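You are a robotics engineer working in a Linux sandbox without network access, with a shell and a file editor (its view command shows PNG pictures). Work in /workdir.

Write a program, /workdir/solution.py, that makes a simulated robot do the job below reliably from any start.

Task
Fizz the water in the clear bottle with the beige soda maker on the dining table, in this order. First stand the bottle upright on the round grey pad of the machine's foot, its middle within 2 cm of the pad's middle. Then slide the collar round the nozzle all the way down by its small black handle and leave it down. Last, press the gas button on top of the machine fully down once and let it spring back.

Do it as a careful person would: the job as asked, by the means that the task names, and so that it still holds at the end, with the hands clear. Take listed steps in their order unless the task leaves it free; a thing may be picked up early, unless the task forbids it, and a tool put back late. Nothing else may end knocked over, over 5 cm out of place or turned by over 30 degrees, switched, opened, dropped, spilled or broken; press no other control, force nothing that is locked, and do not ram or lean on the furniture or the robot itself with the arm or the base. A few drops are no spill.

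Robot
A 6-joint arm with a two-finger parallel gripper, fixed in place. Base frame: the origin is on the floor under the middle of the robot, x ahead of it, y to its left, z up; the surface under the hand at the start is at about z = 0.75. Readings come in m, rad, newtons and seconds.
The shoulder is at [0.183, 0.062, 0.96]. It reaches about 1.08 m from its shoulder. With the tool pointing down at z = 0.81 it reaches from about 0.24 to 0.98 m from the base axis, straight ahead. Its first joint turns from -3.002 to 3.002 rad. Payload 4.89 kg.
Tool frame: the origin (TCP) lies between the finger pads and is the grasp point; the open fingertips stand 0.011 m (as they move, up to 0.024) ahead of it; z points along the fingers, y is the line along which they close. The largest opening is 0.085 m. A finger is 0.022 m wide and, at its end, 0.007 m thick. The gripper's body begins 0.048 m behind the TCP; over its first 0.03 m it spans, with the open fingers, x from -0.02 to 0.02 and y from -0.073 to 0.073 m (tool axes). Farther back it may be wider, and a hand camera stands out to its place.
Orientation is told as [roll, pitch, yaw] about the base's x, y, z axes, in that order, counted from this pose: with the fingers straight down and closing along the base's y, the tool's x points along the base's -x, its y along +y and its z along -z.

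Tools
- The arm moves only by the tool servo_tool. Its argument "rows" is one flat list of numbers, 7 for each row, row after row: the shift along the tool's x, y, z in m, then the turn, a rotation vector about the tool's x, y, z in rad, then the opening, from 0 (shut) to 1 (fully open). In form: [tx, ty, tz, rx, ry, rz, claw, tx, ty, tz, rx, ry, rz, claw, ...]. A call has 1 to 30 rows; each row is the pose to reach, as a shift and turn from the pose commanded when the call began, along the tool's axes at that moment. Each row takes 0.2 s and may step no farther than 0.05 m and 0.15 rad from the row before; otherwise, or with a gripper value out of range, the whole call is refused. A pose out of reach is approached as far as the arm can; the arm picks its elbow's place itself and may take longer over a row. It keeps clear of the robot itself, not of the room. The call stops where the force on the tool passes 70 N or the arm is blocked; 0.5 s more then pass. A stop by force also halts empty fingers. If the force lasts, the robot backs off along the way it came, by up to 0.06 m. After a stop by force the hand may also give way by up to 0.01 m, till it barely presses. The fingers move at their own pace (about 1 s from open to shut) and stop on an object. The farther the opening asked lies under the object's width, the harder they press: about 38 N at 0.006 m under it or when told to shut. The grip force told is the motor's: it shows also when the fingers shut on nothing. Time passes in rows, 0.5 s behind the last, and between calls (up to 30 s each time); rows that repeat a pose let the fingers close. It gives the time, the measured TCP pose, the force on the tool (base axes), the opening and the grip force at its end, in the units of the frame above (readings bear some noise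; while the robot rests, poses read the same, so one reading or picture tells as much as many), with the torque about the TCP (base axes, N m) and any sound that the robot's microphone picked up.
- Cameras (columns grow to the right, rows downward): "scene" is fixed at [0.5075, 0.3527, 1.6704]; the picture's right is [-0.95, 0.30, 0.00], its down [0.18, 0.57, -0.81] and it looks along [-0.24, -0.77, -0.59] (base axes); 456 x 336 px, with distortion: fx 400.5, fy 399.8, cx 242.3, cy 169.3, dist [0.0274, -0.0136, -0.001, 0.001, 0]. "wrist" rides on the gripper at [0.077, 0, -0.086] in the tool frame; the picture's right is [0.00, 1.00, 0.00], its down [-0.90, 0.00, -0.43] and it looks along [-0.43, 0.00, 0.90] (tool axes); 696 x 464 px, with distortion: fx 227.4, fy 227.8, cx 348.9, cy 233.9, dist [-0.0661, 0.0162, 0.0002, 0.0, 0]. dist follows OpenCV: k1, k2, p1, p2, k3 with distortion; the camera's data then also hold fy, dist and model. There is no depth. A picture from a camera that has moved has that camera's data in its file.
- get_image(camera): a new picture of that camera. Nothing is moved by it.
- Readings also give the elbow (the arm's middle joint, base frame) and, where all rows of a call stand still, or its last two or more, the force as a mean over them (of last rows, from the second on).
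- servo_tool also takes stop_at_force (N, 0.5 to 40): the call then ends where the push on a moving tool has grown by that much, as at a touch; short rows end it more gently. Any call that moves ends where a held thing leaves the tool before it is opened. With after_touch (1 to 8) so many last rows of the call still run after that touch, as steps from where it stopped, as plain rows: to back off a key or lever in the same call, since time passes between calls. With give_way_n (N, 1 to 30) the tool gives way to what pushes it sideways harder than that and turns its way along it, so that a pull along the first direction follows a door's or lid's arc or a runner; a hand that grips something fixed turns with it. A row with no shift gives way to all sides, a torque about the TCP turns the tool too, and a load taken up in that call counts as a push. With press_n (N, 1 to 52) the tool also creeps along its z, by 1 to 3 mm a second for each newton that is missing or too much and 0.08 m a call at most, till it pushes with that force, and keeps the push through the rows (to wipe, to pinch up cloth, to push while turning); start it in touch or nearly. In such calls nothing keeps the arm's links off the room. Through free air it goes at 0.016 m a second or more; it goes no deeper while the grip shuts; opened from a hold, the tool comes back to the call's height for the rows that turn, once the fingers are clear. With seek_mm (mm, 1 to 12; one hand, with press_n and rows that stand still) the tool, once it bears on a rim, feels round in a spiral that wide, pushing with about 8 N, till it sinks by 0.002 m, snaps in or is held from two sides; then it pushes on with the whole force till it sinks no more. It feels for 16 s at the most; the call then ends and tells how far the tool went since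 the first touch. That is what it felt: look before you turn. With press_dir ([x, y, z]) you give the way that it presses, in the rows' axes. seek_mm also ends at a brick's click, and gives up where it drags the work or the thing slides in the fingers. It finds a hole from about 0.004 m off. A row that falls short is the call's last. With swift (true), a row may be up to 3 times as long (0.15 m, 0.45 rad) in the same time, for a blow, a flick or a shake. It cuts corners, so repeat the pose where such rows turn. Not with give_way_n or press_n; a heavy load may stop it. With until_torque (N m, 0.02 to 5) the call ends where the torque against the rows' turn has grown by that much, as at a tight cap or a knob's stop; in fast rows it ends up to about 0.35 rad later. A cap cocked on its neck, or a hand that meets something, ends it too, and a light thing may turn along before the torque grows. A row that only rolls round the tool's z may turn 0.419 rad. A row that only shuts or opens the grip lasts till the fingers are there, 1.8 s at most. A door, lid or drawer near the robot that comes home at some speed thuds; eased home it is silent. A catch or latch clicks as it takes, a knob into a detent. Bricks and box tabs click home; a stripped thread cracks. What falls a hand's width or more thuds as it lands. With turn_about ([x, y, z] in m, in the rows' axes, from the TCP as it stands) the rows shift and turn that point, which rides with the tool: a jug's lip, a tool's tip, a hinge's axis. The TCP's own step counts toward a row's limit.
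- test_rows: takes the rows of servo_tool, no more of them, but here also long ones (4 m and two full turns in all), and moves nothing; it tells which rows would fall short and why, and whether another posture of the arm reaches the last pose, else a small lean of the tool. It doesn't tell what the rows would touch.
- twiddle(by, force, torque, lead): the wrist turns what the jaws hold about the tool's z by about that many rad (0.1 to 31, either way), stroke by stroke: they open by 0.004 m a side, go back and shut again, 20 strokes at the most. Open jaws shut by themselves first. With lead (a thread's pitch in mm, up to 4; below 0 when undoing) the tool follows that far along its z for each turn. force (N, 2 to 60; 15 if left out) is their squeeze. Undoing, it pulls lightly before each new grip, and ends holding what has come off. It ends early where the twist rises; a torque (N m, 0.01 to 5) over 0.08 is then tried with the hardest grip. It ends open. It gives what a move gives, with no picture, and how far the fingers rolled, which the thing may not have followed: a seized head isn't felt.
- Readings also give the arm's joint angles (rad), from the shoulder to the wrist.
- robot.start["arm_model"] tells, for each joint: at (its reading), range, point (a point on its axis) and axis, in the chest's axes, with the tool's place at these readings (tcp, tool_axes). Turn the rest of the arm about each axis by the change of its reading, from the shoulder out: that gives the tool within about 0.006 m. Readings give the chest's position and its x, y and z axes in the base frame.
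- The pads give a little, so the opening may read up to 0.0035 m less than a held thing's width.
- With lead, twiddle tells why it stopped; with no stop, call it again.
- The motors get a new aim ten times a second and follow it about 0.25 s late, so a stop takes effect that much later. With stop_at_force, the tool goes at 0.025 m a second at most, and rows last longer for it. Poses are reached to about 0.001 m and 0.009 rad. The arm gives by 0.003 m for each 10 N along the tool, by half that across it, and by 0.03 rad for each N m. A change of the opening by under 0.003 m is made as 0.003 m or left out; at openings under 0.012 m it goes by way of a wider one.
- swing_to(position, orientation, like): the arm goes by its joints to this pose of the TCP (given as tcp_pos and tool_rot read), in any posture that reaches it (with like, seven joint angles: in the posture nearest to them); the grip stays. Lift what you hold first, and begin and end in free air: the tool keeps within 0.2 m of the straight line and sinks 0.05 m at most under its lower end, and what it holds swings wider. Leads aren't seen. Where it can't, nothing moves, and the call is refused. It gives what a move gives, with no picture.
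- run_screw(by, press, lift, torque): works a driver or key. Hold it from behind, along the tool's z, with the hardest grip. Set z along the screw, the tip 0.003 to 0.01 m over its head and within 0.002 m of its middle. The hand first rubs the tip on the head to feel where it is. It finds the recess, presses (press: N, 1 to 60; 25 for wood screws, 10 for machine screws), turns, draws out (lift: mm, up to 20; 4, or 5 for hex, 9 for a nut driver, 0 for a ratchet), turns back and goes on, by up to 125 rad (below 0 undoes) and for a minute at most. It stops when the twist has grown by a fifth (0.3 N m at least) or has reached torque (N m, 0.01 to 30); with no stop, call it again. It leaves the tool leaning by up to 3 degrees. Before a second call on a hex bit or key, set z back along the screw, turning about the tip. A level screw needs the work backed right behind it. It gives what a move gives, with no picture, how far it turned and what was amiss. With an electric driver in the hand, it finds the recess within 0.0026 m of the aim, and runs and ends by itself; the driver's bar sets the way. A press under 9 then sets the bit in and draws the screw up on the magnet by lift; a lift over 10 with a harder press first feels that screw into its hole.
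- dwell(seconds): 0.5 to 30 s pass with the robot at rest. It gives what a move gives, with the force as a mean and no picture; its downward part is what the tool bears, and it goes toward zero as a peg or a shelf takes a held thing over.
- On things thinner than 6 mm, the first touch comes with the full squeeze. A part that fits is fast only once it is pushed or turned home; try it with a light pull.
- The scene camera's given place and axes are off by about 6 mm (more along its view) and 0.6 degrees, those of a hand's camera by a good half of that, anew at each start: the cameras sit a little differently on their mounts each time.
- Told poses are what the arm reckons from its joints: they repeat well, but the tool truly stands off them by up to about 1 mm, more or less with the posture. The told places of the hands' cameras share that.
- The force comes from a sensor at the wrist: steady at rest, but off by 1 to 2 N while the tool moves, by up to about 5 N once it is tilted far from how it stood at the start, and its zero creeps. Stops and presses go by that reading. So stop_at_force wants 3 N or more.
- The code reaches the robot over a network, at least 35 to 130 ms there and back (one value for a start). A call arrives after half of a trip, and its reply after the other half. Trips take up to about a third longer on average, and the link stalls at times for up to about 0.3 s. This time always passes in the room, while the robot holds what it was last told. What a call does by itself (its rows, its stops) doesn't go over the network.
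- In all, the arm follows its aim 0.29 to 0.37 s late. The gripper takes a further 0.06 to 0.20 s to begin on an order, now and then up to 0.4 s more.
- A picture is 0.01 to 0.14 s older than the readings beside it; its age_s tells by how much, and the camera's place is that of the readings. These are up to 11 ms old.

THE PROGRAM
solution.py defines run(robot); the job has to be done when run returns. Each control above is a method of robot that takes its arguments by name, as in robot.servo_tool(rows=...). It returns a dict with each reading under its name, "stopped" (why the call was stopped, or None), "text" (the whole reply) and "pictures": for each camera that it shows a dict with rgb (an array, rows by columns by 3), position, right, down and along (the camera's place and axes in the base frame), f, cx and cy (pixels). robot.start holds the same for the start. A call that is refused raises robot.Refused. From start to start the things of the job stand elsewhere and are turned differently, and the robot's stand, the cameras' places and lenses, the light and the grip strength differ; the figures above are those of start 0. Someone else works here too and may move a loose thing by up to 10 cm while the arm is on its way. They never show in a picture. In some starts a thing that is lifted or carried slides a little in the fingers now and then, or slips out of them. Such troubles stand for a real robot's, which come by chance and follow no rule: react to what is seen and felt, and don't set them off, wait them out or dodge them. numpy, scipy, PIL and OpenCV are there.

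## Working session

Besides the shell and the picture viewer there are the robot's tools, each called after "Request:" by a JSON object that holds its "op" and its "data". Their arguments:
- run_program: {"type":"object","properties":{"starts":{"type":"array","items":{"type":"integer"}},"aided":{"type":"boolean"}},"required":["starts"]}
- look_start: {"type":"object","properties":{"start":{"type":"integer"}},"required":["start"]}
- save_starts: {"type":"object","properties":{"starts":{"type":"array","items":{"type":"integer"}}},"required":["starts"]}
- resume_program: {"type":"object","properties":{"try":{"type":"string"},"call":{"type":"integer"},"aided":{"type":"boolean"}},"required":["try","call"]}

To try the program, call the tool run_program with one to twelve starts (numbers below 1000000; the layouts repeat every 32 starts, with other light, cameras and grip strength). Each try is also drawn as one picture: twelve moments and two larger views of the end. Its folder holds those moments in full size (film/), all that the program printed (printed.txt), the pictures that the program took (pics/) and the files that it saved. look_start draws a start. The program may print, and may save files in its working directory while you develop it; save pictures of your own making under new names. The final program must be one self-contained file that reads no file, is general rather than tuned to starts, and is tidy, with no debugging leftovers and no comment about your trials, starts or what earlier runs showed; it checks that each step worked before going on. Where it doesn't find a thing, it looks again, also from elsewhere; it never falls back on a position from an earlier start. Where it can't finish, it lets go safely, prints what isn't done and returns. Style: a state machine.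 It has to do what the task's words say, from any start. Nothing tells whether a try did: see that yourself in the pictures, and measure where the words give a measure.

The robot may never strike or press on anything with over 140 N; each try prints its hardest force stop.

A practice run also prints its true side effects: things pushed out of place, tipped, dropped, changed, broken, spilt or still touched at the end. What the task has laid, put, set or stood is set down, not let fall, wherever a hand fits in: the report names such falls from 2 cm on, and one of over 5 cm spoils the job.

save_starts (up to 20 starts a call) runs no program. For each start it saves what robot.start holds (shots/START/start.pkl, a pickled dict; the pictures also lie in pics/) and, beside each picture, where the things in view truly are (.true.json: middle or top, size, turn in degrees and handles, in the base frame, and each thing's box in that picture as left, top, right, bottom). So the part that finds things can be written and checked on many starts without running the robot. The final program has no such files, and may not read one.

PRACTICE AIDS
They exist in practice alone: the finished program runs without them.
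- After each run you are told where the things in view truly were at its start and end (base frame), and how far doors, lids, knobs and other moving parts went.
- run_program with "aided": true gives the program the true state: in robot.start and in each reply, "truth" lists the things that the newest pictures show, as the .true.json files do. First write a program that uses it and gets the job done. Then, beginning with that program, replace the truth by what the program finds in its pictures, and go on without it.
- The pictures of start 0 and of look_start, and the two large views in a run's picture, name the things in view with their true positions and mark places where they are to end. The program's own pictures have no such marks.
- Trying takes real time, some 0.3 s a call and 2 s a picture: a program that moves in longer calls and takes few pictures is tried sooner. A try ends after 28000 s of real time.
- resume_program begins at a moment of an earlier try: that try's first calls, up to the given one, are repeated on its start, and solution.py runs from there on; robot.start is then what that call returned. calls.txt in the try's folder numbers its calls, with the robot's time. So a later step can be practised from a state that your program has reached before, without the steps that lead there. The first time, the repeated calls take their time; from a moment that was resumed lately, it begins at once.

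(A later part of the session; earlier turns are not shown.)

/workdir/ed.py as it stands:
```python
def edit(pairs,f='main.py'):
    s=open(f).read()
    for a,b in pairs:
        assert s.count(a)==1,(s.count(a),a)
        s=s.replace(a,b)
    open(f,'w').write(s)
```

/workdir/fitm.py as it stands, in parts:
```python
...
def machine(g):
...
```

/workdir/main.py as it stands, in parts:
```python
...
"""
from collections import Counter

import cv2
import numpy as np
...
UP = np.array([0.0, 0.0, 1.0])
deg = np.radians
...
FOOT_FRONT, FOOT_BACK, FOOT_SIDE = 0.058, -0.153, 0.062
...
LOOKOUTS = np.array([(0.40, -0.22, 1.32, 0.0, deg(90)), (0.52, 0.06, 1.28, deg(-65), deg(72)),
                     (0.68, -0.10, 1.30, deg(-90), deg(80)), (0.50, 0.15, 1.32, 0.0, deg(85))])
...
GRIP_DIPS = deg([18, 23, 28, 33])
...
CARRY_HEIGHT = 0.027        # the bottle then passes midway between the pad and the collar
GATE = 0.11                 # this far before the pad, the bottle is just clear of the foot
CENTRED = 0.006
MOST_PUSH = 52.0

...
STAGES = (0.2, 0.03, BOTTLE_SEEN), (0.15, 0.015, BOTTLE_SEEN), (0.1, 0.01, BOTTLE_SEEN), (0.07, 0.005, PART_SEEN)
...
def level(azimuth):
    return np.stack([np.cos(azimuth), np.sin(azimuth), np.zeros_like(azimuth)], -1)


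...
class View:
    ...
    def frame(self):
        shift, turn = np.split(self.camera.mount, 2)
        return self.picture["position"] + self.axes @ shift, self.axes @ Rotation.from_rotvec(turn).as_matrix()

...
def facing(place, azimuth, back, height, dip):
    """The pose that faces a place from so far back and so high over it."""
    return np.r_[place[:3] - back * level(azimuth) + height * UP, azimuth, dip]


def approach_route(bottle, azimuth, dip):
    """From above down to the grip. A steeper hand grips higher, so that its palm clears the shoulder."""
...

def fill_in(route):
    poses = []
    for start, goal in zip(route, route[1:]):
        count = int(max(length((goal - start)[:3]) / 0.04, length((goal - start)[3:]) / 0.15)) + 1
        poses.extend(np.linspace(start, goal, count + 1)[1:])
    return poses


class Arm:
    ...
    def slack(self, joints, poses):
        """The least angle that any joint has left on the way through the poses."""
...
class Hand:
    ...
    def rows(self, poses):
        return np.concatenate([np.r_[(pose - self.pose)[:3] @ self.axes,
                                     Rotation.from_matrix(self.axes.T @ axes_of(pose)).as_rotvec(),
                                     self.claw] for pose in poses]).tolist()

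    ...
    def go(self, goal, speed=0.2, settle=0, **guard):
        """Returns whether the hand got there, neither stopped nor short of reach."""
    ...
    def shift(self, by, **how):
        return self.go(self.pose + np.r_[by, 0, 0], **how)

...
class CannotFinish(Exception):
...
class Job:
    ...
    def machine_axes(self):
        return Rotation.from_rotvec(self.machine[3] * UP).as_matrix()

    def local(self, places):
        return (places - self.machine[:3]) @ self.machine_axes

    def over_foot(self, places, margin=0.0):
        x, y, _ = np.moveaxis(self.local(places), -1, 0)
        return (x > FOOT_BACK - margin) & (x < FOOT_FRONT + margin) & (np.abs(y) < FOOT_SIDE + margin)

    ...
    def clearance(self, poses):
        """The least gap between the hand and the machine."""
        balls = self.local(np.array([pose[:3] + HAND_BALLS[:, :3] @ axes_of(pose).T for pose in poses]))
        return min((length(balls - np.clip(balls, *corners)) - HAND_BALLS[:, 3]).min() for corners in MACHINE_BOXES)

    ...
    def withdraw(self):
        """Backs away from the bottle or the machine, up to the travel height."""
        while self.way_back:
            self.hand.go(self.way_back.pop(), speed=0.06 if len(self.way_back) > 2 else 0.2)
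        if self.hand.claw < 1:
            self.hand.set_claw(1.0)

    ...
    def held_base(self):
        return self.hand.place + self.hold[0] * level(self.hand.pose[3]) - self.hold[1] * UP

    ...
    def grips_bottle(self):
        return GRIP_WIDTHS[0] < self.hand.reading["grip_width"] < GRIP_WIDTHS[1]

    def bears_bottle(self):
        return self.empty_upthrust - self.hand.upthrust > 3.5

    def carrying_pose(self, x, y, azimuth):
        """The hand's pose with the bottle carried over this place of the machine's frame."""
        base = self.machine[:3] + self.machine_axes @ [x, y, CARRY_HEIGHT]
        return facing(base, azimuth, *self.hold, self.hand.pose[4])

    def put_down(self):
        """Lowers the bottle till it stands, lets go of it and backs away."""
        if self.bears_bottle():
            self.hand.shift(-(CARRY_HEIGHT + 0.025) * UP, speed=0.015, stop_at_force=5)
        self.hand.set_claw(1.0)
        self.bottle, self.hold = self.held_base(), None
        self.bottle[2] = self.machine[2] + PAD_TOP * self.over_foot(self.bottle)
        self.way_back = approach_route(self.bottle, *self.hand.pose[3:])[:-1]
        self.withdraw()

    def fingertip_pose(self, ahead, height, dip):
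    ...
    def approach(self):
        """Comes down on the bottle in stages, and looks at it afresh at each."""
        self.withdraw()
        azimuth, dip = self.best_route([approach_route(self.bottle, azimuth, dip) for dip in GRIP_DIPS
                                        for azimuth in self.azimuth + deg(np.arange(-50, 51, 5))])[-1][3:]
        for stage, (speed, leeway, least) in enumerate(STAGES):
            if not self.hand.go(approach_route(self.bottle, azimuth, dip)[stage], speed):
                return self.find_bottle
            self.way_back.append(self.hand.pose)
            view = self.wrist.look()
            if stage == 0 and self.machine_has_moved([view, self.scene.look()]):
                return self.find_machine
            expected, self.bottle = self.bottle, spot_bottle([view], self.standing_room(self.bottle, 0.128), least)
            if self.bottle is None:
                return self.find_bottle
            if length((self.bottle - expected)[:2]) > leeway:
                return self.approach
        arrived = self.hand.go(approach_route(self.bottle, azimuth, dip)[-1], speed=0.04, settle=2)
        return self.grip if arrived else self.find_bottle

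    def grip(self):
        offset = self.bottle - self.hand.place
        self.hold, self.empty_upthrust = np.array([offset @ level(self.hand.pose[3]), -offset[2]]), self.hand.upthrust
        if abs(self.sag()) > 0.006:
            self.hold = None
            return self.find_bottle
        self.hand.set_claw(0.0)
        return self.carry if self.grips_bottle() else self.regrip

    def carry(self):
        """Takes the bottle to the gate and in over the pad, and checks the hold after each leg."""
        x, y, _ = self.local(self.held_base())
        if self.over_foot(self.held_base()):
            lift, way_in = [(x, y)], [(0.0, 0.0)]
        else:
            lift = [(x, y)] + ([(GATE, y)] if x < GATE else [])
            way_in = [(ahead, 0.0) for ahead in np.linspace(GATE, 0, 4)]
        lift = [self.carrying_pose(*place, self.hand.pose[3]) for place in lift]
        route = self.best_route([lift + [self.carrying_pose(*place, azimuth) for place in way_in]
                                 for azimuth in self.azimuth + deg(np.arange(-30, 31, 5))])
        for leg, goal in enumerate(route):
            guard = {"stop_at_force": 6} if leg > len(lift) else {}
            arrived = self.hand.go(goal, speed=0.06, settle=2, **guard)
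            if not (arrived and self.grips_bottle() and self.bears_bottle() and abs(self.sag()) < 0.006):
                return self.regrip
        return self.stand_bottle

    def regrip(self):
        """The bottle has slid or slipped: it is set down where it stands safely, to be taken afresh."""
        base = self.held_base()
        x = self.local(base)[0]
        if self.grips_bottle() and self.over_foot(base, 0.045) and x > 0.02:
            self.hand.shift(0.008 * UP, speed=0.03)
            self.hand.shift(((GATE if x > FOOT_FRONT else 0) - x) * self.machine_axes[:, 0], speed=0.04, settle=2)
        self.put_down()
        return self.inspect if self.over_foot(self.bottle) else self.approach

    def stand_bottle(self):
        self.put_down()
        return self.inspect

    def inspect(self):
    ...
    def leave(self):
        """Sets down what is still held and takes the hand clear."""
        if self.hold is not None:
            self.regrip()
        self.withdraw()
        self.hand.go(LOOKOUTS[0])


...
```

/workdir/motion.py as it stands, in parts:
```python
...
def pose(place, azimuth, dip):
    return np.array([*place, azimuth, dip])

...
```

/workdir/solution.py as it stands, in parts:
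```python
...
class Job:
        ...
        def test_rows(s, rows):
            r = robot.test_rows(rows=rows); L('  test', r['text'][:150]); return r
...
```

```bash
cd /workdir && for s in 64 77; do echo "#### $s"; awk '/== grip/{f=1} f' runs/015_start$s/log.txt | grep -v MACHINE | cut -c1-260 | head -24; done; echo "#### 47"; awk '/== c2/{n++} n>=2' runs/015_start47/log.txt | grep -v MACHINE | grep -v "sup BOTTLE" | cut -c1-150 | head -75
```

```text
#### 64
== grip
  pic 13 wrist [0.4, -0.227, 0.866] 0
    sup CUP_RIM wrist 0.65 /0.24 [ 0.3997 -0.2283  0.7503] 16
  mv 37.3 [0.3991, -0.2245, 0.8826] F [-1.1, -0.2, 2.9] w 0.0787 22.5 q5 2.31 
== c2
  mv 39.2 [0.3994, -0.2245, 0.9094] F [-3.0, -0.9, -6.6] w 0.0787 23.2 q5 2.31 
  mv 41.4 [0.3534, -0.1866, 0.9094] F [-2.1, -0.5, -6.0] w 0.0787 22.4 q5 2.36  out of reach, approached as far as the arm can: row 8 (row 8: the arm would meet the robot's body; short by 0.01 m and 0.0 rad)
  mv 43.1 [0.3535, -0.1866, 0.9093] F [-2.0, -0.4, -6.0] w 0.0787 23.1 q5 2.36  out of reach, approached as far as the arm can: row 5 (row 5: the arm would meet the robot's body; short by 0.005 m and 0.0 rad)
  mv 44.3 [0.3523, -0.1866, 0.9097] F [-1.3, -1.0, 0.2] w 0.0852 0.0 q5 2.36 
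  mv 45.2 [0.3523, -0.1866, 0.9096] F [-1.7, -1.0, 0.3] w 0.0852 0.1 q5 2.36  out of reach, approached as far as the arm can: row 1 (row 1: the arm would meet the robot's body; short by 0.004 m and 0.017 rad)
  mv 46.2 [0.3499, -0.1773, 0.9157] F [-2.3, -0.7, 0.7] w 0.0852 0.1 q5 2.37  out of reach, approached as far as the arm can: row 2 (row 2: the arm would meet the robot's body; short by 0.026 m and 0.105 rad)
  mv 47.1 [0.3501, -0.1776, 0.9168] F [-2.5, -1.0, 0.0] w 0.0852 0.2 q5 2.37  out of reach, approached as far as the arm can: row 1 (row 1: the arm would meet the robot's body; short by 0.007 m and 0.035 rad)
  mv 48.0 [0.3501, -0.1776, 0.9167] F [-1.9, -0.9, 0.0] w 0.0852 0.1 q5 2.37  out of reach, approached as far as the arm can: row 1 (row 1: the arm would meet the robot's body; short by 0.006 m and 0.017 rad)
  mv 49.0 [0.3504, -0.1763, 0.918] F [-1.9, -1.2, 0.4] w 0.0852 0.2 q5 2.37  out of reach, approached as far as the arm can: row 2 (row 2: the arm would meet the robot's body; short by 0.014 m and 0.035 rad)
== approach
  test would fall short: row 1, 2, 3 (row 1: the arm would meet the robot's body; short by 0.287 m and 0.663 rad; another posture of the arm reaches the last
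  test would fall short: row 1, 2, 3 (row 1: the arm would meet the robot's body; short by 0.288 m and 0.698 rad; another posture of the arm reaches the last
  test would fall short: row 1, 2, 3, 4 (row 1: the arm would meet the robot's body; short by 0.286 m and 0.698 rad; another posture of the arm reaches the l
  test would fall short: row 1, 2, 3 (row 1: the arm would meet the robot's body; short by 0.288 m and 0.698 rad; another posture of the arm reaches the last
  test would fall short: row 1, 2, 3 (row 1: the arm would meet the robot's body; short by 0.287 m and 0.663 rad; another posture of the arm reaches the last
  test would fall short: row 1, 2, 3, 4 (row 1: the arm would meet the robot's body; short by 0.286 m and 0.698 rad; another posture of the arm reaches the l
  test would fall short: row 1, 2, 3, 4 (row 1: the arm would meet the robot's body; short by 0.285 m and 0.698 rad; another posture of the arm reaches the l
  test would fall short: row 1, 2 (row 1: the arm would meet the robot's body; short by 0.289 m and 0.716 rad; another posture of the arm reaches the last po
  test would fall short: row 1, 2 (row 1: the arm would meet the robot's body; short by 0.289 m and 0.716 rad; another posture of the arm reaches the last po
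#### 77
== grip
  pic 13 wrist [0.4, -0.226, 0.866] 0
    sup CUP_RIM wrist 0.66 /0.25 [ 0.4    -0.2268  0.7502] 16
  mv 38.5 [0.399, -0.2229, 0.8822] F [-4.9, -0.4, 1.0] w 0.0762 28.4 q5 2.33 
== c2
  mv 40.5 [0.399, -0.2225, 0.9091] F [-5.3, -1.1, -6.7] w 0.0762 28.7 q5 2.33 
  mv 42.6 [0.348, -0.2401, 0.9101] F [-4.2, -1.0, -5.9] w 0.0755 27.8 q5 2.14  out of reach, approached as far as the arm can: row 7 (row 7: the arm would meet the robot's body; short by 0.005 m and 0.0 rad)
  mv 45.0 [0.3498, -0.2401, 0.9026] F [-4.2, -0.8, -5.7] w 0.0755 28.2 q5 2.16  out of reach, approached as far as the arm can: row 8 (row 8: joint 4 at its end (1 is at the shoulder); short by 0.004 m and 0.0 rad)
  mv 46.3 [0.3498, -0.2401, 0.9025] F [-4.3, -0.6, 1.1] w 0.0853 0.1 q5 2.16 
  mv 47.6 [0.3449, -0.2238, 0.9068] F [-4.6, -1.0, 0.8] w 0.0853 0.0 q5 2.18  out of reach, approached as far as the arm can: row 3 (row 3: the arm would meet the robot's body; short by 0.007 m and 0.017 rad)
  mv 48.6 [0.3446, -0.2225, 0.9078] F [-4.3, -1.1, 0.3] w 0.0853 0.0 q5 2.18  out of reach, approached as far as the arm can: row 1 (row 1: the arm would meet the robot's body; short by 0.009 m and 0.035 rad)
  mv 49.5 [0.3446, -0.2225, 0.9079] F [-4.6, -1.2, 0.6] w 0.0853 0.0 q5 2.18  out of reach, approached as far as the arm can: row 1 (row 1: the arm would meet the robot's body; short by 0.008 m and 0.035 rad)
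  mv 50.5 [0.3448, -0.2227, 0.9089] F [-4.7, -1.3, 0.5] w 0.0853 0.1 q5 2.18  out of reach, approached as far as the arm can: row 1 (row 1: the arm would meet the robot's body; short by 0.005 m and 0.017 rad)
  mv 51.4 [0.3448, -0.2227, 0.909] F [-4.7, -1.1, 0.5] w 0.0853 0.0 q5 2.18  out of reach, approached as far as the arm can: row 1 (row 1: the arm would meet the robot's body; short by 0.004 m and 0.0 rad)
== approach
  test would fall short: row 1, 2, 3, 4 (row 1: the arm would meet the robot's body; short by 0.307 m and 0.681 rad; another posture of the arm reaches the l
  test would fall short: row 1, 2, 3 (row 1: the arm would meet the robot's body; short by 0.308 m and 0.681 rad; another posture of the arm reaches the last
  test would fall short: row 1, 2, 3, 4 (row 1: the arm would meet the robot's body; short by 0.305 m and 0.681 rad; another posture of the arm reaches the l
  test would fall short: row 1, 2, 3 (row 1: the arm would meet the robot's body; short by 0.308 m and 0.681 rad; another posture of the arm reaches the last
  test would fall short: row 1, 2, 3, 4 (row 1: the arm would meet the robot's body; short by 0.307 m and 0.681 rad; another posture of the arm reaches the l
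  test would fall short: row 1, 2, 3, 4 (row 1: the arm would meet the robot's body; short by 0.305 m and 0.681 rad; another posture of the arm reaches the l
  test would fall short: row 1, 2, 3, 4 (row 1: the arm would meet the robot's body; short by 0.304 m and 0.698 rad; another posture of the arm reaches the l
  test would fall short: row 1, 2, 3 (row 1: the arm would meet the robot's body; short by 0.31 m and 0.698 rad; another posture of the arm reaches the last 
  test would fall short: row 1, 2, 3 (row 1: the arm would meet the robot's body; short by 0.31 m and 0.698 rad; another posture of the arm reaches the last 
#### 47
== c2
  test every row is in reach
  mv 87.3 [0.8283, -0.3424, 0.9086] F [0.2, 2.2, -1.8] w 0.0772 43.5 q5 2.27 
== regrip
  mv 88.9 [0.8283, -0.3424, 0.9086] F [1.3, 2.3, -1.6] w 0.0852 0.0 q5 2.27 
  mv 90.6 [0.8128, -0.3097, 0.9119] F [1.7, 2.3, -0.1] w 0.0852 0.1 q5 2.25 
  mv 92.2 [0.7911, -0.2635, 0.9709] F [1.7, 1.7, -0.8] w 0.0852 0.1 q5 2.12 
  mv 93.6 [0.7909, -0.2636, 1.0413] F [1.1, 1.9, -1.0] w 0.0852 0.0 q5 2.01 
  mv 95.6 [0.7867, -0.2532, 1.1991] F [1.0, 1.1, -0.3] w 0.0852 0.1 q5 1.91 
== approach
  test every row is in reach
  mv 97.1 [0.7867, -0.2533, 1.1991] F [1.0, 1.1, -0.2] w 0.0852 0.1 q5 1.91 
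  pic 22 wrist [0.833, -0.35, 0.866] 0
  pic 23 scene [0.833, -0.35, 0.866] 0
  mv 100.2 [0.7949, -0.268, 1.0408] F [1.2, 1.6, -0.2] w 0.0852 0.0 q5 2.00 
  pic 24 wrist [0.833, -0.35, 0.866] 0
  mv 102.5 [0.7948, -0.2681, 0.9718] F [1.1, 1.4, 0.4] w 0.0852 0.1 q5 2.12 
  pic 25 wrist [0.833, -0.35, 0.866] 0
  mv 105.7 [0.8164, -0.3128, 0.9114] F [1.6, 2.5, -0.4] w 0.0852 0.1 q5 2.25 
  pic 26 wrist [0.833, -0.35, 0.866] 0
  mv 109.1 [0.8313, -0.3469, 0.8822] F [1.7, 2.7, -0.7] w 0.0852 0.0 q5 2.26 
== grip
  pic 27 wrist [0.833, -0.35, 0.866] 0
    sup CUP_RIM wrist 0.64 /0.24 [ 0.8333 -0.351   0.7497] 16
  mv 111.1 [0.8311, -0.3468, 0.8823] F [-1.2, 2.1, 1.3] w 0.0772 43.0 q5 2.26 
== c2
  test every row is in reach
  mv 113.3 [0.8315, -0.3462, 0.9092] F [1.5, 2.2, -8.4] w 0.0772 43.0 q5 2.26 
  pic 28 wrist [0.834, -0.35, 0.893] 0
    sup CUP_RIM wrist 0.68 /0.25 [ 0.8335 -0.3503  0.7762] 17
  mv 118.4 [0.7798, -0.2077, 0.9084] F [1.9, 2.3, -8.1] w 0.0772 43.0 q5 2.42 
  pic 29 wrist [0.781, -0.211, 0.892] 0
    sup CUP_RIM wrist 0.60 /0.28 [ 0.7818 -0.2118  0.7754] 17
  mv 125.4 [0.532, -0.2992, 0.9085] F [1.8, 2.8, -7.6] w 0.0772 43.5 q5 2.18 
  mv 128.3 [0.4931, -0.3139, 0.9085] F [2.3, 2.2, -7.9] w 0.0772 43.4 q5 2.11 
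  pic 30 wrist [0.495, -0.318, 0.892] 0
    sup CUP_RIM wrist 0.66 /0.25 [ 0.4956 -0.3179  0.776 ] 16
  mv 131.3 [0.5059, -0.3481, 0.9087] F [1.7, 2.5, -7.8] w 0.076 36.5 q5 2.06 
  pic 31 wrist [0.507, -0.352, 0.891] 0
    sup CUP_RIM wrist 0.76 /0.22 [ 0.5075 -0.3524  0.7752] 18
  mv 134.2 [0.519, -0.382, 0.9088] F [1.4, 2.9, -7.8] w 0.0756 36.3 q5 2.02 
  pic 32 wrist [0.521, -0.387, 0.889] 5
    sup CUP_RIM wrist 0.31 /0.09 [ 0.5225 -0.3856  0.7763] 16
== regrip
  mv 135.7 [0.5188, -0.3822, 0.9169] F [2.3, 2.2, -8.1] w 0.0756 35.9 q5 2.02 
  mv 138.2 [0.5311, -0.4168, 0.9174] F [1.0, 2.9, -7.7] w 0.0756 35.8 q5 1.98 
  mv 141.2 [0.532, -0.4168, 0.9021] F [1.8, 2.7, -4.5] w 0.0756 36.5 q5 1.98 stopped in row 12: the force on the tool changed by as much as was asked;
  mv 142.6 [0.532, -0.4168, 0.9021] F [1.6, 2.7, -0.7] w 0.0852 0.1 q5 1.98 
  mv 144.6 [0.5188, -0.3831, 0.9255] F [2.0, 1.7, -1.3] w 0.0852 0.1 q5 1.99 
  mv 146.2 [0.5017, -0.3364, 0.9856] F [1.5, 1.2, -1.2] w 0.0852 0.0 q5 1.91 
  mv 147.6 [0.5015, -0.336, 1.0558] F [1.6, 1.2, -1.0] w 0.0852 0.1 q5 1.83 
  mv 149.5 [0.4977, -0.326, 1.2139] F [1.1, 0.4, -1.2] w 0.0852 0.2 q5 1.78 
== inspect
  mv 150.7 [0.4803, -0.2792, 1.1993] F [1.0, 0.6, -0.3] w 0.0852 0.1 q5 1.85 
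  mv 152.7 [0.4186, -0.3078, 1.13] F [0.9, 1.0, -0.2] w 0.0852 0.0 q5 1.35 
  pic 33 wrist [0.537, -0.433, 0.88] 0
  mv 155.6 [0.5453, -0.2606, 1.1297] F [1.1, 1.4, -0.8] w 0.0852 0.0 q5 2.24 
  pic 34 wrist [0.537, -0.433, 0.88] 0
    sup HANDLE wrist 0.73 /-0.02 [ 0.5329 -0.4212  0.7497  1.9251] 12
    sup HANDLE wrist 0.76 /0.24 [ 0.5329 -0.4212  0.7497  1.9251] 12
== approach
  mv 158.5 [0.4798, -0.2786, 1.1993] F [1.3, 1.4, -0.8] w 0.0852 0.1 q5 1.85 
  test every row is in reach
  mv 160.9 [0.5281, -0.3331, 1.2134] F [1.1, 1.4, 0.2] w 0.0852 0.0 q5 1.93 
  pic 35 wrist [0.537, -0.433, 0.88] 0
  pic 36 scene [0.537, -0.433, 0.88] 0
  mv 164.1 [0.528, -0.344, 1.0556] F [1.4, 2.0, 0.7] w 0.0852 0.0 q5 2.03 
  pic 37 wrist [0.537, -0.433, 0.88] 0
  mv 166.3 [0.5283, -0.3431, 0.9855] F [2.0, 1.6, 0.1] w 0.0852 0.0 q5 2.16 
  pic 38 wrist [0.537, -0.433, 0.88] 0
  mv 169.6 [0.533, -0.3929, 0.9259] F [1.8, 2.2, -0.6] w 0.0852 0.0 q5 2.31 
  pic 39 wrist [0.537, -0.433, 0.88] 0
  mv 172.8 [0.5364, -0.4295, 0.8955] F [2.1, 2.7, -0.5] w 0.0852 0.1 q5 2.32 
== grip
  pic 40 wrist [0.537, -0.433, 0.88] 0
```

```bash
cd /workdir && awk '/== c2/{f=1} f' runs/015_start75/log.txt | cut -c1-330 | head -14; cat > probe.py <<'E'

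def run(robot):
    job = Job(robot); h = job.hand
    job.machine = np.array([0.432, -0.421, 0.75, 1.92])
    h.go(LOOKOUTS[1])
    for b in [(0.31,-0.12),(0.31,-0.2),(0.31,-0.28),(0.35,-0.12),(0.35,-0.19),(0.35,-0.26),(0.38,-0.1),(0.38,-0.2),(0.45,0.0),(0.55,0.03)]:
        b = np.r_[b, .75]; out = []
        for dip in GRIP_DIPS[[0, 3]]:
            s = ''
            for a in range(-60, 61, 15):
                r = approach_route(b, job.azimuth + deg(a), dip)
                t = robot.test_rows(rows=h.rows(r))['text']
                c = '+' if 'fall short' not in t else 'b' if 'body' in t else 'j' if 'joint' in t else '?'
                s += c if job.clearance(fill_in(r)) > 0 else 'M'
            out.append(s)
        s = ''
        for a in range(-135, 91, 45):
            r = [facing(b, deg(a), 0, hh, deg(90)) for hh in (0.45, 0.21)]
            t = robot.test_rows(rows=h.rows(r))['text']
            s += ('+' if 'fall short' not in t else 'b' if 'body' in t else 'j' if 'joint' in t else '?') if job.clearance(fill_in(r)) > 0 else 'M'
        print(b[:2], *out, 'top', s)
E
cat main.py probe.py > solution.py
```

```text
== c2
  mv 40.4 [0.3969, -0.2462, 0.9122] F [0.3, 0.5, -7.1] w 0.0773 27.8 q5 2.32 
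  mv 44.1 [0.3227, -0.3065, 0.9118] F [0.0, 0.9, -7.2] w 0.0773 27.6 q5 1.96 
  mv 48.0 [0.3227, -0.3069, 0.8857] F [0.1, 0.7, -5.0] w 0.0773 28.5 q5 1.96 stopped in row 16: the force on the tool changed by as much as was asked; the commanded pose now lies on the row's line, as far along as the tool got out of reach, approached as far as the arm can: row 16 (row 16: the arm would meet the robot's body; sh
  mv 49.7 [0.3227, -0.3069, 0.8857] F [-0.1, 0.6, -0.2] w 0.0851 0.1 q5 1.96 
  mv 51.3 [0.3195, -0.2874, 0.9012] F [-0.5, 0.7, -1.3] w 0.0851 0.2 q5 1.98  out of reach, approached as far as the arm can: row 4 (row 4: the arm would meet the robot's body; short by 0.01 m and 0.017 rad)
  mv 52.3 [0.3196, -0.2874, 0.9013] F [-0.6, 0.6, -1.0] w 0.0851 0.1 q5 1.98  out of reach, approached as far as the arm can: row 1 (row 1: the arm would meet the robot's body; short by 0.016 m and 0.052 rad)
  mv 53.2 [0.3196, -0.2874, 0.9013] F [-0.4, 0.6, -1.2] w 0.0851 0.0 q5 1.98  out of reach, approached as far as the arm can: row 1 (row 1: the arm would meet the robot's body; short by 0.012 m and 0.035 rad)
  mv 54.2 [0.3195, -0.2874, 0.9013] F [-0.4, 0.7, -1.1] w 0.0851 0.0 q5 1.98  out of reach, approached as far as the arm can: row 1 (row 1: the arm would meet the robot's body; short by 0.006 m and 0.017 rad)
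  mv 55.2 [0.3195, -0.2874, 0.9013] F [-0.2, 0.6, -1.1] w 0.0851 0.2 q5 1.98  out of reach, approached as far as the arm can: row 1 (row 1: the arm would meet the robot's body; short by 0.003 m and 0.0 rad)
== approach
  test would fall short: row 1, 2, 3 (row 1: the arm would meet the robot's body; short by 0.334 m and 0.593 rad; another posture of the arm reaches the last
  test would fall short: row 1, 2, 3, 4 (row 1: the arm would meet the robot's body; short by 0.332 m and 0.611 rad; another posture of the arm reaches the l
  test would fall short: row 1, 2, 3, 4 (row 1: the arm would meet the robot's body; short by 0.329 m and 0.628 rad; another posture of the arm reaches the l
```

Request:
{"op": "run_program", "data": {"starts": [11], "aided": true}}

```text
start 11: the program ran to its end; ended at 32 s after 241 calls; force stops 0; side effects: soda collar was not taken as far as it goes; picture: runs/016_start11/film.png
truly, at the start (base frame, m): soda bottle middle [0.398, -0.251, 0.866], turned -157.0 degrees; soda maker foot top [0.432, -0.421, 0.764], turned -160.0 degrees; bottle collar middle [0.43, -0.414, 1.047], slid to 0.0 (shut 0.0, open 0.05); gas button middle [0.44, -0.442, 1.138], slid to -0.0 (shut 0.0, open 0.003)
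truly, at the end (base frame, m): soda bottle middle [0.398, -0.251, 0.866], turned -157.0 degrees; soda maker foot top [0.432, -0.421, 0.764], turned -160.0 degrees; bottle collar middle [0.43, -0.414, 1.047], slid to 0.0 (shut 0.0, open 0.05)
truly, parts that move: bottle collar slides from 0 (shut) to 50 (open) mm: 0 at the start, 0 to 0 on the way, 0 at the end; gas button slides from 0 (shut) to 3 (open) mm: -0 at the start, -0 to -0 on the way, -0 at the end
[ 0.31 -0.12] ++bbbb??? +++bbb??? top ++++++
[ 0.31 -0.2 ] +bbbb???b +++bb???b top ++++++
[ 0.31 -0.28] bbbbb?bb+ +++bb?bbb top ++++++
[ 0.35 -0.12] ++bbbb??? ++++bb??? top ++++++
[ 0.35 -0.19] ++bbbb??b ++++bb??b top ++++++
[ 0.35 -0.26] +bb+bbbbb ++++bbbbb top ++++++
[ 0.38 -0.1 ] +++bbbb?? ++++bbb?? top ++++++
[ 0.38 -0.2 ] ++bbbbbbb ++++bbbbb top ++++++
[0.45 0.  ] ++++bbbbb +++++++bb top ++++++
[0.55 0.03] ++++bb++b +++++++++ top ++++++
```

View /workdir/runs/015_start75/film.png

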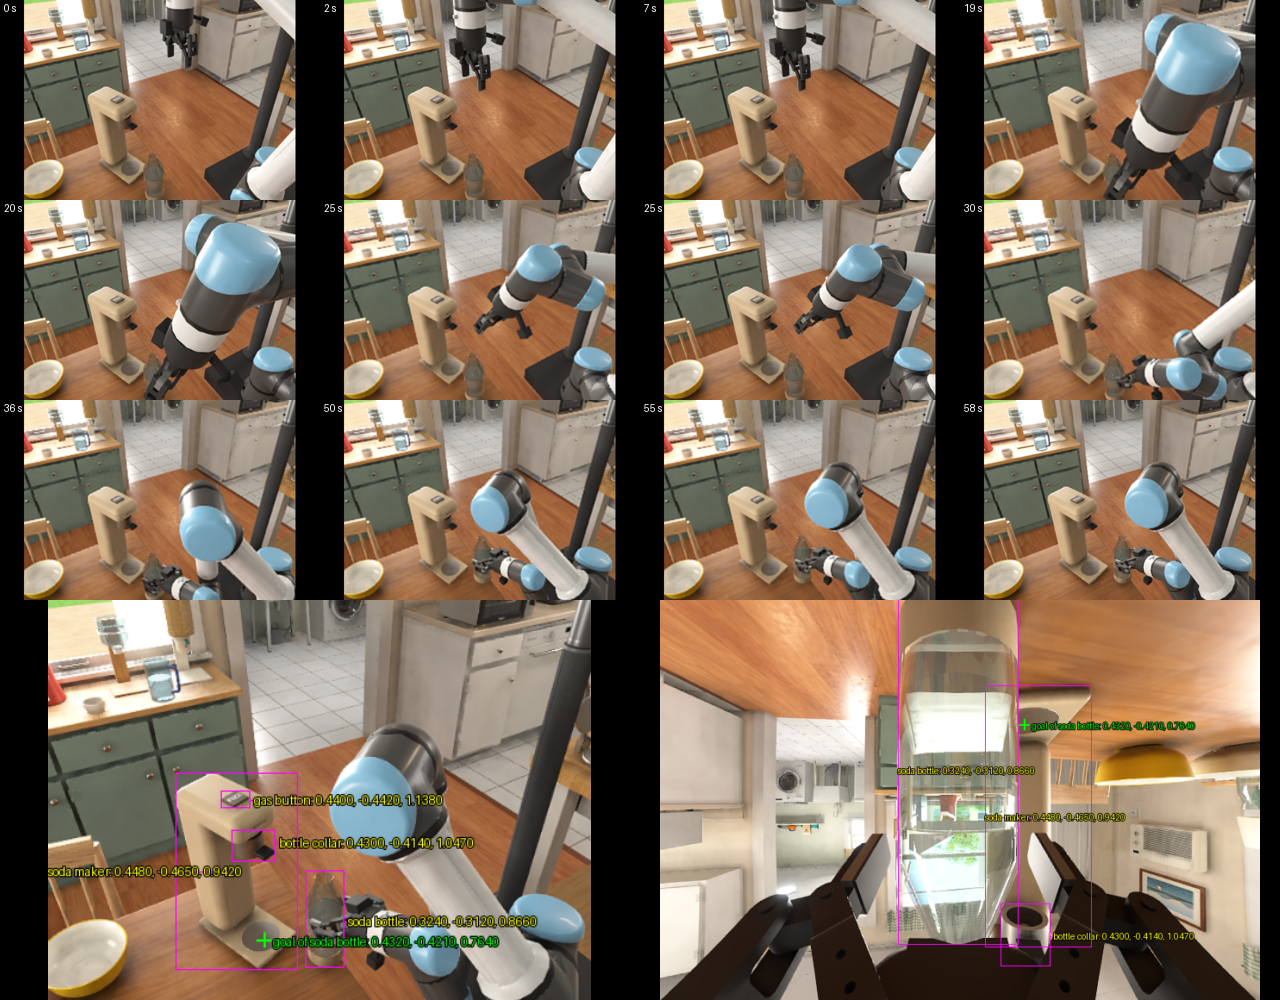

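```bash
cd /workdir && cat > e.py <<'E'
from ed import edit
edit([("""    def best_route(self, routes):
""","""    def first_clear(self, routes):
        for route in routes:
            if self.clearance(fill_in(route)) > 0 and self.hand.reaches(route):
                return route
        raise CannotFinish("the arm has no clear way")

    def best_route(self, routes):
"""),
("""        for route in sorted(routes, key=merit, reverse=True)[:12]:
            if self.clearance(fill_in(route)) > 0 and self.hand.reaches(route):
                return route
        raise CannotFinish("the arm has no clear way with the bottle")
""","""        return self.first_clear(sorted(routes, key=merit, reverse=True))
"""),
("deg(np.arange(-50, 51, 5))","deg(np.arange(-60, 61, 5))"),
])
E
python e.py; cat > probe.py <<'E'

def run(robot):
    import time
    job = Job(robot); h = job.hand
    h.go(LOOKOUTS[1])
    calls = [0]; rr = h.reaches
    def reaches(r): calls[0] += 1; return rr(r)
    h.reaches = reaches
    for m in [(0.432, -0.371), (0.482, -0.471)]:
        job.machine = np.array([*m, 0.75, 1.92])
        for b in [(0.31,-0.14),(0.31,-0.22),(0.31,-0.3),(0.34,-0.34),(0.35,-0.12),(0.35,-0.2),(0.35,-0.28),(0.39,-0.1),(0.39,-0.2),(0.47,0.0),(0.58,0.03)]:
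            b = np.r_[b, .75]; calls[0] = 0; t = time.process_time()
            try:
                r = job.best_route([approach_route(b, azimuth, dip) for dip in GRIP_DIPS for azimuth in job.azimuth + deg(np.arange(-60, 61, 5))])
            except CannotFinish:
                print(m, b[:2], 'none'); continue
            n = calls[0]; az, dip = r[-1][3:]; hold = 0.004, r[-1][2] - .75
            cp = lambda x, y, a: facing(job.machine[:3] + job.machine_axes @ [x, y, CARRY_HEIGHT], a, *hold, dip)
            x, y, _ = job.local(b)
            lift = [cp(*p, az) for p in [(x, y)] + ([(GATE, y)] if x < GATE else [])]
            s = ''
            for a in job.azimuth + deg(np.arange(-30, 31, 15)):
                c = lift + [cp(k, 0, a) for k in np.linspace(GATE, 0, 4)]
                s += 'M' if job.clearance(fill_in(c)) <= 0 else '+' if rr(r + c) else '-'
            print(m, b[:2], 'az %.0f dip %.0f' % (np.degrees(az - job.azimuth), np.degrees(dip)), n, s, '%.1f' % (time.process_time() - t))
E
cat main.py probe.py > solution.py
```

```text
(no output)
```

Request:
{"op": "run_program", "data": {"starts": [11], "aided": true}}

```text
start 11: the program ran to its end; ended at 43 s after 151 calls; force stops 0; side effects: soda collar was not taken as far as it goes; picture: runs/017_start11/film.png
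truly, at the start (base frame, m): soda bottle middle [0.398, -0.251, 0.866], turned -157.0 degrees; soda maker foot top [0.432, -0.421, 0.764], turned -160.0 degrees; bottle collar middle [0.43, -0.414, 1.047], slid to 0.0 (shut 0.0, open 0.05); gas button middle [0.44, -0.442, 1.138], slid to -0.0 (shut 0.0, open 0.003)
truly, at the end (base frame, m): soda bottle middle [0.398, -0.251, 0.866], turned -157.0 degrees; soda maker foot top [0.432, -0.421, 0.764], turned -160.0 degrees; bottle collar middle [0.43, -0.414, 1.047], slid to 0.0 (shut 0.0, open 0.05)
truly, parts that move: bottle collar slides from 0 (shut) to 50 (open) mm: 0 at the start, 0 to 0 on the way, 0 at the end; gas button slides from 0 (shut) to 3 (open) mm: -0 at the start, -0 to -0 on the way, -0 at the end
(0.432, -0.371) [ 0.31 -0.14] az -60 dip 33 2 MMMMM 0.8
(0.432, -0.371) [ 0.31 -0.22] az -25 dip 28 7 +++-- 1.0
(0.432, -0.371) [ 0.31 -0.3 ] az -25 dip 23 1 -++-- 1.2
(0.432, -0.371) [ 0.34 -0.34] az -20 dip 18 1 -++-- 1.2
(0.432, -0.371) [ 0.35 -0.12] az -60 dip 18 4 ----- 0.8
(0.432, -0.371) [ 0.35 -0.2 ] az -15 dip 28 3 +++-- 0.9
(0.432, -0.371) [ 0.35 -0.28] az -15 dip 18 1 -++-- 1.0
(0.432, -0.371) [ 0.39 -0.1 ] az -60 dip 18 3 ----- 0.8
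(0.432, -0.371) [ 0.39 -0.2 ] az -5 dip 18 1 -++-- 1.0
(0.432, -0.371) [0.47 0.  ] az -60 dip 18 1 ----- 0.9
(0.432, -0.371) [0.58 0.03] az 35 dip 18 1 -++-- 0.9
(0.482, -0.471) [ 0.31 -0.14] az -60 dip 33 2 MMMMM 0.8
(0.482, -0.471) [ 0.31 -0.22] az -25 dip 28 7 +++++ 1.0
(0.482, -0.471) [ 0.31 -0.3 ] az -25 dip 23 1 +++++ 1.2
(0.482, -0.471) [ 0.34 -0.34] az -20 dip 18 1 +++++ 1.2
(0.482, -0.471) [ 0.35 -0.12] az -60 dip 18 4 ----- 1.0
(0.482, -0.471) [ 0.35 -0.2 ] az -15 dip 28 3 +++++ 1.0
(0.482, -0.471) [ 0.35 -0.28] az -15 dip 18 1 +++++ 1.1
(0.482, -0.471) [ 0.39 -0.1 ] az -60 dip 18 3 ----- 0.9
(0.482, -0.471) [ 0.39 -0.2 ] az -5 dip 18 1 +++++ 1.0
(0.482, -0.471) [0.47 0.  ] az -60 dip 18 1 ----- 1.0
(0.482, -0.471) [0.58 0.03] az 35 dip 18 1 +++++ 1.0
```

```bash
cd /workdir && cat > probe.py <<'E'

def run(robot):
    job = Job(robot); h = job.hand
    h.go(LOOKOUTS[1])
    job.machine = np.array([0.482, -0.471, 0.75, 1.92])
    print(robot.start['arm_model']['range'])
    def T(r): return robot.test_rows(rows=h.rows(r))['text'][17:120]
    for b in [(0.39,-0.1),(0.47,0.0)]:
        b = np.r_[b, .75]
        for a in (-60, -40, -20, 0):
            r = approach_route(b, job.azimuth + deg(a), deg(23)); az, dip = r[-1][3:]; hold = 0.004, r[-1][2] - .75
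            cp = lambda x, y, a: facing(job.machine[:3] + job.machine_axes @ [x, y, CARRY_HEIGHT], a, *hold, dip)
            x, y, _ = job.local(b)
            c = [cp(x, y, az)] + [cp(k, 0, job.azimuth - deg(15)) for k in (GATE, 0)]
            print(b[:2], a, '%.2f %.2f' % tuple(job.arm.slack(h.reading['joint angles'], fill_in([h.pose] + q)) for q in (r, r + c)), T(r + c))
E
cat main.py probe.py > solution.py
```

```text
(no output)
```

Request:
{"op": "run_program", "data": {"starts": [11], "aided": true}}

```text
start 11: the program ran to its end; ended at 5 s after 9 calls; force stops 0; side effects: soda collar was not taken as far as it goes; picture: runs/018_start11/film.png
truly, at the start (base frame, m): soda bottle middle [0.398, -0.251, 0.866], turned -157.0 degrees; soda maker foot top [0.432, -0.421, 0.764], turned -160.0 degrees; bottle collar middle [0.43, -0.414, 1.047], slid to 0.0 (shut 0.0, open 0.05); gas button middle [0.44, -0.442, 1.138], slid to -0.0 (shut 0.0, open 0.003)
truly, at the end (base frame, m): soda bottle middle [0.398, -0.251, 0.866], turned -157.0 degrees; soda maker foot top [0.432, -0.421, 0.764], turned -160.0 degrees; bottle collar middle [0.43, -0.414, 1.047], slid to 0.0 (shut 0.0, open 0.05)
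truly, parts that move: bottle collar slides from 0 (shut) to 50 (open) mm: 0 at the start, 0 to 0 on the way, 0 at the end; gas button slides from 0 (shut) to 3 (open) mm: -0 at the start, -0 to -0 on the way, -0 at the end
[[-2.96706, 2.96706], [-1.65806, 1.95477], [0.0, 0.0], [0.03491, 2.86234], [-1.15192, 4.76475], [-2.96706, 2.96706], [-3.05433, 3.05433]]
[ 0.39 -0.1 ] -60 0.06 -0.22  row 7, 8 (row 7: the arm would meet the robot's body; short by 0.167 m and 0.489 rad; another posture 
[ 0.39 -0.1 ] -40 -0.13 -0.22  row 7, 8 (row 7: the arm would meet the robot's body; short by 0.22 m and 0.367 rad; another posture o
[ 0.39 -0.1 ] -20 -0.22 -0.22  row 5, 6, 7, 8 (row 5: the arm would meet the robot's body; short by 0.037 m and 0.087 rad; another po
[ 0.39 -0.1 ] 0 -0.04 -0.04 each
[0.47 0.  ] -60 0.23 -0.21  row 7, 8 (row 7: the arm would meet the robot's body; short by 0.187 m and 0.401 rad; another posture 
[0.47 0.  ] -40 0.01 -0.22  row 7, 8 (row 7: the arm would meet the robot's body; short by 0.237 m and 0.279 rad; another posture 
[0.47 0.  ] -20 -0.17 -0.22  row 7, 8 (row 7: the arm would meet the robot's body; short by 0.32 m and 0.087 rad; another posture o
[0.47 0.  ] 0 -0.20 -0.20  row 4, 5, 6, 7, 8 (row 4: the arm would meet the robot's body; short by 0.014 m and 0.035 rad; another
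```

```bash
cd /workdir && cp main.py main_v1.py && cat > e.py <<'E'
from ed import edit
edit([
("""    def first_clear(self, routes):
        for route in routes:
            if self.clearance(fill_in(route)) > 0 and self.hand.reaches(route):
                return route
        raise CannotFinish("the arm has no clear way")

    def best_route(self, routes):
        \"\"\"The route that best keeps the joints off their ends and the hand off the machine.\"\"\"
        def merit(route):
            poses = fill_in([self.hand.pose, *route])
            azimuth, dip = route[-1][3:]
            return (min(self.arm.slack(self.hand.reading["joint angles"], poses), 0.2)
                    + 20 * min(self.clearance(poses) - 0.012, 0) - 0.05 * abs(azimuth - self.azimuth) - 0.5 * dip)

        return self.first_clear(sorted(routes, key=merit, reverse=True))
""","""    def carry_route(self, base, grip, azimuth):
        \"\"\"The poses that lift the bottle, bring it to the gate, turn it to the azimuth and take it in over the pad.\"\"\"
        x, y, _ = self.local(base)
        stops = [(x, y, grip[3])]
        if self.over_foot(base):
            stops.append((0.0, 0.0, azimuth))
        else:
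            if x < GATE - 0.005:
                stops.append((GATE, y, grip[3]))
            stops += [(ahead, 0.0, azimuth) for ahead in np.linspace(GATE, 0, LEGS_IN + 1)]
        return [facing(self.machine[:3] + self.machine_axes @ [x, y, CARRY_HEIGHT], turn, *hold_of(base, grip), grip[4])
                for x, y, turn in stops]

    def first_clear(self, routes):
        return next((route for route in routes if self.clearance(fill_in(route)) > 0 and self.hand.reaches(route)), None)

    def best_route(self, routes):
        \"\"\"The route that best keeps the joints off their ends and the hand off the machine, or None.\"\"\"
        def merit(route):
            poses = np.array(fill_in([self.hand.pose, *route]))
            skew = np.mean([abs(pose[3] - self.azimuth) for pose in route])
            return (min(self.arm.slack(self.hand.reading["joint angles"], poses), 0.2)
                    + 20 * min(self.clearance(poses) - 0.012, 0) - 0.05 * skew - 0.5 * route[-1][4])

        return self.first_clear(sorted(routes, key=merit, reverse=True))

    def best_delivery(self, routes):
        \"\"\"The best of routes that end over the pad; failing that, the best one cut short at the gate.\"\"\"
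        route = self.best_route(routes)
        if route is None and not self.over_foot(self.bottle):
            route = self.best_route([route[:-LEGS_IN] for route in routes])
        if route is None:
            raise CannotFinish("the arm has no clear way with the bottle")
        return route
"""),
("""    def carrying_pose(self, x, y, azimuth):
        \"\"\"The hand's pose with the bottle carried over this place of the machine's frame.\"\"\"
        base = self.machine[:3] + self.machine_axes @ [x, y, CARRY_HEIGHT]
        return facing(base, azimuth, *self.hold, self.hand.pose[4])

""",""),
("""        self.way_back = approach_route(self.bottle, *self.hand.pose[3:])[:-1]
        self.withdraw()
""","""        *place, azimuth, dip = self.hand.pose
        routes = [[np.r_[place, turn, dip], *approach_route(self.bottle, turn, dip)[-2::-1]]
                  for turn in azimuth + deg([0, -10, 10, -20, 20, -30, 30])]
        self.way_back = (self.first_clear(routes) or routes[0])[::-1]
        self.withdraw()
"""),
("""def fill_in(route):""","""def hold_of(base, pose):
    \"\"\"How far ahead of the hand and how far below it the bottle's base is.\"\"\"
    return (base - pose[:3]) @ level(pose[3]), pose[2] - base[2]


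def fill_in(route):"""),
("""        azimuth, dip = self.best_route([approach_route(self.bottle, azimuth, dip) for dip in GRIP_DIPS
                                        for azimuth in self.azimuth + deg(np.arange(-60, 61, 5))])[-1][3:]
""","""        routes = []
        for dip, skew in product(GRIP_DIPS, deg(np.arange(-60, 61, 5))):
            route = approach_route(self.bottle, self.azimuth + skew, dip)
            routes.append(route + self.carry_route(self.bottle, route[-1], self.azimuth + np.clip(skew, -0.25, 0)))
        azimuth, dip = self.best_delivery(routes)[len(STAGES)][3:]
"""),
("""[stage], speed):
                return self.find_bottle""","""[stage], speed):
                return self.approach"""),
("""        return self.grip if arrived else self.find_bottle""","""        return self.grip if arrived else self.approach"""),
("""        offset = self.bottle - self.hand.place
        self.hold, self.empty_upthrust = np.array([offset @ level(self.hand.pose[3]), -offset[2]]), self.hand.upthrust
""","""        self.hold = hold_of(self.bottle, np.r_[self.hand.place, self.hand.pose[3:]])
        self.empty_upthrust = self.hand.upthrust
"""),
("""        x, y, _ = self.local(self.held_base())
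        if self.over_foot(self.held_base()):
            lift, way_in = [(x, y)], [(0.0, 0.0)]
        else:
            lift = [(x, y)] + ([(GATE, y)] if x < GATE else [])
            way_in = [(ahead, 0.0) for ahead in np.linspace(GATE, 0, 4)]
        lift = [self.carrying_pose(*place, self.hand.pose[3]) for place in lift]
        route = self.best_route([lift + [self.carrying_pose(*place, azimuth) for place in way_in]
                                 for azimuth in self.azimuth + deg(np.arange(-30, 31, 5))])
        for leg, goal in enumerate(route):
            guard = {"stop_at_force": 6} if leg > len(lift) else {}
""","""        grip = np.r_[self.hand.place, self.hand.pose[3:]]
        for goal in self.best_delivery([self.carry_route(self.held_base(), grip, azimuth)
                                        for azimuth in self.azimuth + deg(np.arange(-30, 31, 5))]):
            guard = {"stop_at_force": 6} if self.over_foot(goal[:3], 0.035) and self.bears_bottle() else {}
"""),
("""        return self.stand_bottle

    def regrip(self):
        \"\"\"The bottle has slid or slipped: it is set down where it stands safely, to be taken afresh.\"\"\"
        base = self.held_base()
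        x = self.local(base)[0]
        if self.grips_bottle() and self.over_foot(base, 0.045) and x > 0.02:
            self.hand.shift(0.008 * UP, speed=0.03)
            self.hand.shift(((GATE if x > FOOT_FRONT else 0) - x) * self.machine_axes[:, 0], speed=0.04, settle=2)
        self.put_down()
        return self.inspect if self.over_foot(self.bottle) else self.approach

    def stand_bottle(self):
        self.put_down()
        return self.inspect
""","""        return self.stand_bottle

    def rescue(self):
        \"\"\"The bottle has slid or slipped: it is moved off the foot's edge, so that it can stand.\"\"\"
        base = self.held_base()
        x = self.local(base)[0]
        if self.grips_bottle() and self.over_foot(base, 0.045) and x > 0.02:
            self.hand.shift(0.008 * UP, speed=0.03)
            self.hand.shift(((GATE if x > FOOT_FRONT else 0) - x) * self.machine_axes[:, 0], speed=0.04, settle=2)
        return self.stand_bottle

    def stand_bottle(self):
        self.put_down()
        return self.inspect if self.over_foot(self.bottle) else self.approach
"""),
("self.grips_bottle() else self.regrip","self.grips_bottle() else self.stand_bottle"),
("                return self.regrip\n","                return self.rescue\n"),
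("            self.regrip()\n","            self.rescue()\n            self.put_down()\n"),
("from collections import Counter\n","from collections import Counter\nfrom itertools import product\n"),
("CENTRED = 0.006\n","LEGS_IN = 3                 # from the gate to the pad\nCENTRED = 0.006\n"),
("speed=0.06 if len(self.way_back) > 2 else 0.2","speed=0.06 if len(self.way_back) > 2 else 0.2 "),
])
edit([("else 0.2 )","else 0.2)")])
E
python e.py; python -m pyflakes main.py; awk 'length>120' main.py; cat > probe.py <<'E'

def run(robot):
    import time
    job = Job(robot); h = job.hand
    h.go(LOOKOUTS[1])
    calls = [0]; rr = h.reaches
    def reaches(r): calls[0] += 1; return rr(r)
    h.reaches = reaches
    for m in [(0.432, -0.371), (0.482, -0.471)]:
        job.machine = np.array([*m, 0.75, 1.92])
        for b in [(0.31,-0.14),(0.31,-0.22),(0.35,-0.12),(0.35,-0.2),(0.39,-0.1),(0.4,-0.04),(0.4,-0.227),(0.44,-0.1),(0.47,0.0),(0.5,-0.07),(0.58,0.03),(0.56,-0.07),(0.68,-0.26),(0.85,-0.25)]:
            b = job.bottle = np.r_[b, .75]; calls[0] = 0; t = time.process_time()
            routes = []
            for dip, skew in product(GRIP_DIPS, deg(np.arange(-60, 61, 5))):
                route = approach_route(b, job.azimuth + skew, dip)
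                routes.append(route + job.carry_route(b, route[-1], job.azimuth + np.clip(skew, -0.25, 0)))
            try: r = job.best_delivery(routes)
            except CannotFinish:
                print(m, b[:2], 'none'); continue
            az, dip = r[4][3:]
            print(m, b[:2], 'az %.0f dip %.0f' % (np.degrees(az - job.azimuth), np.degrees(dip)), calls[0], 'pad' if job.over_foot(r[-1][:3]) else 'GATE', '%.2f' % job.arm.slack(h.reading['joint angles'], fill_in([h.pose] + r)), '%.1f' % (time.process_time() - t))
E
cat main.py probe.py > solution.py
```

```text
        return next((route for route in routes if self.clearance(fill_in(route)) > 0 and self.hand.reaches(route)), None)
python3.13: No module named pyflakes
```

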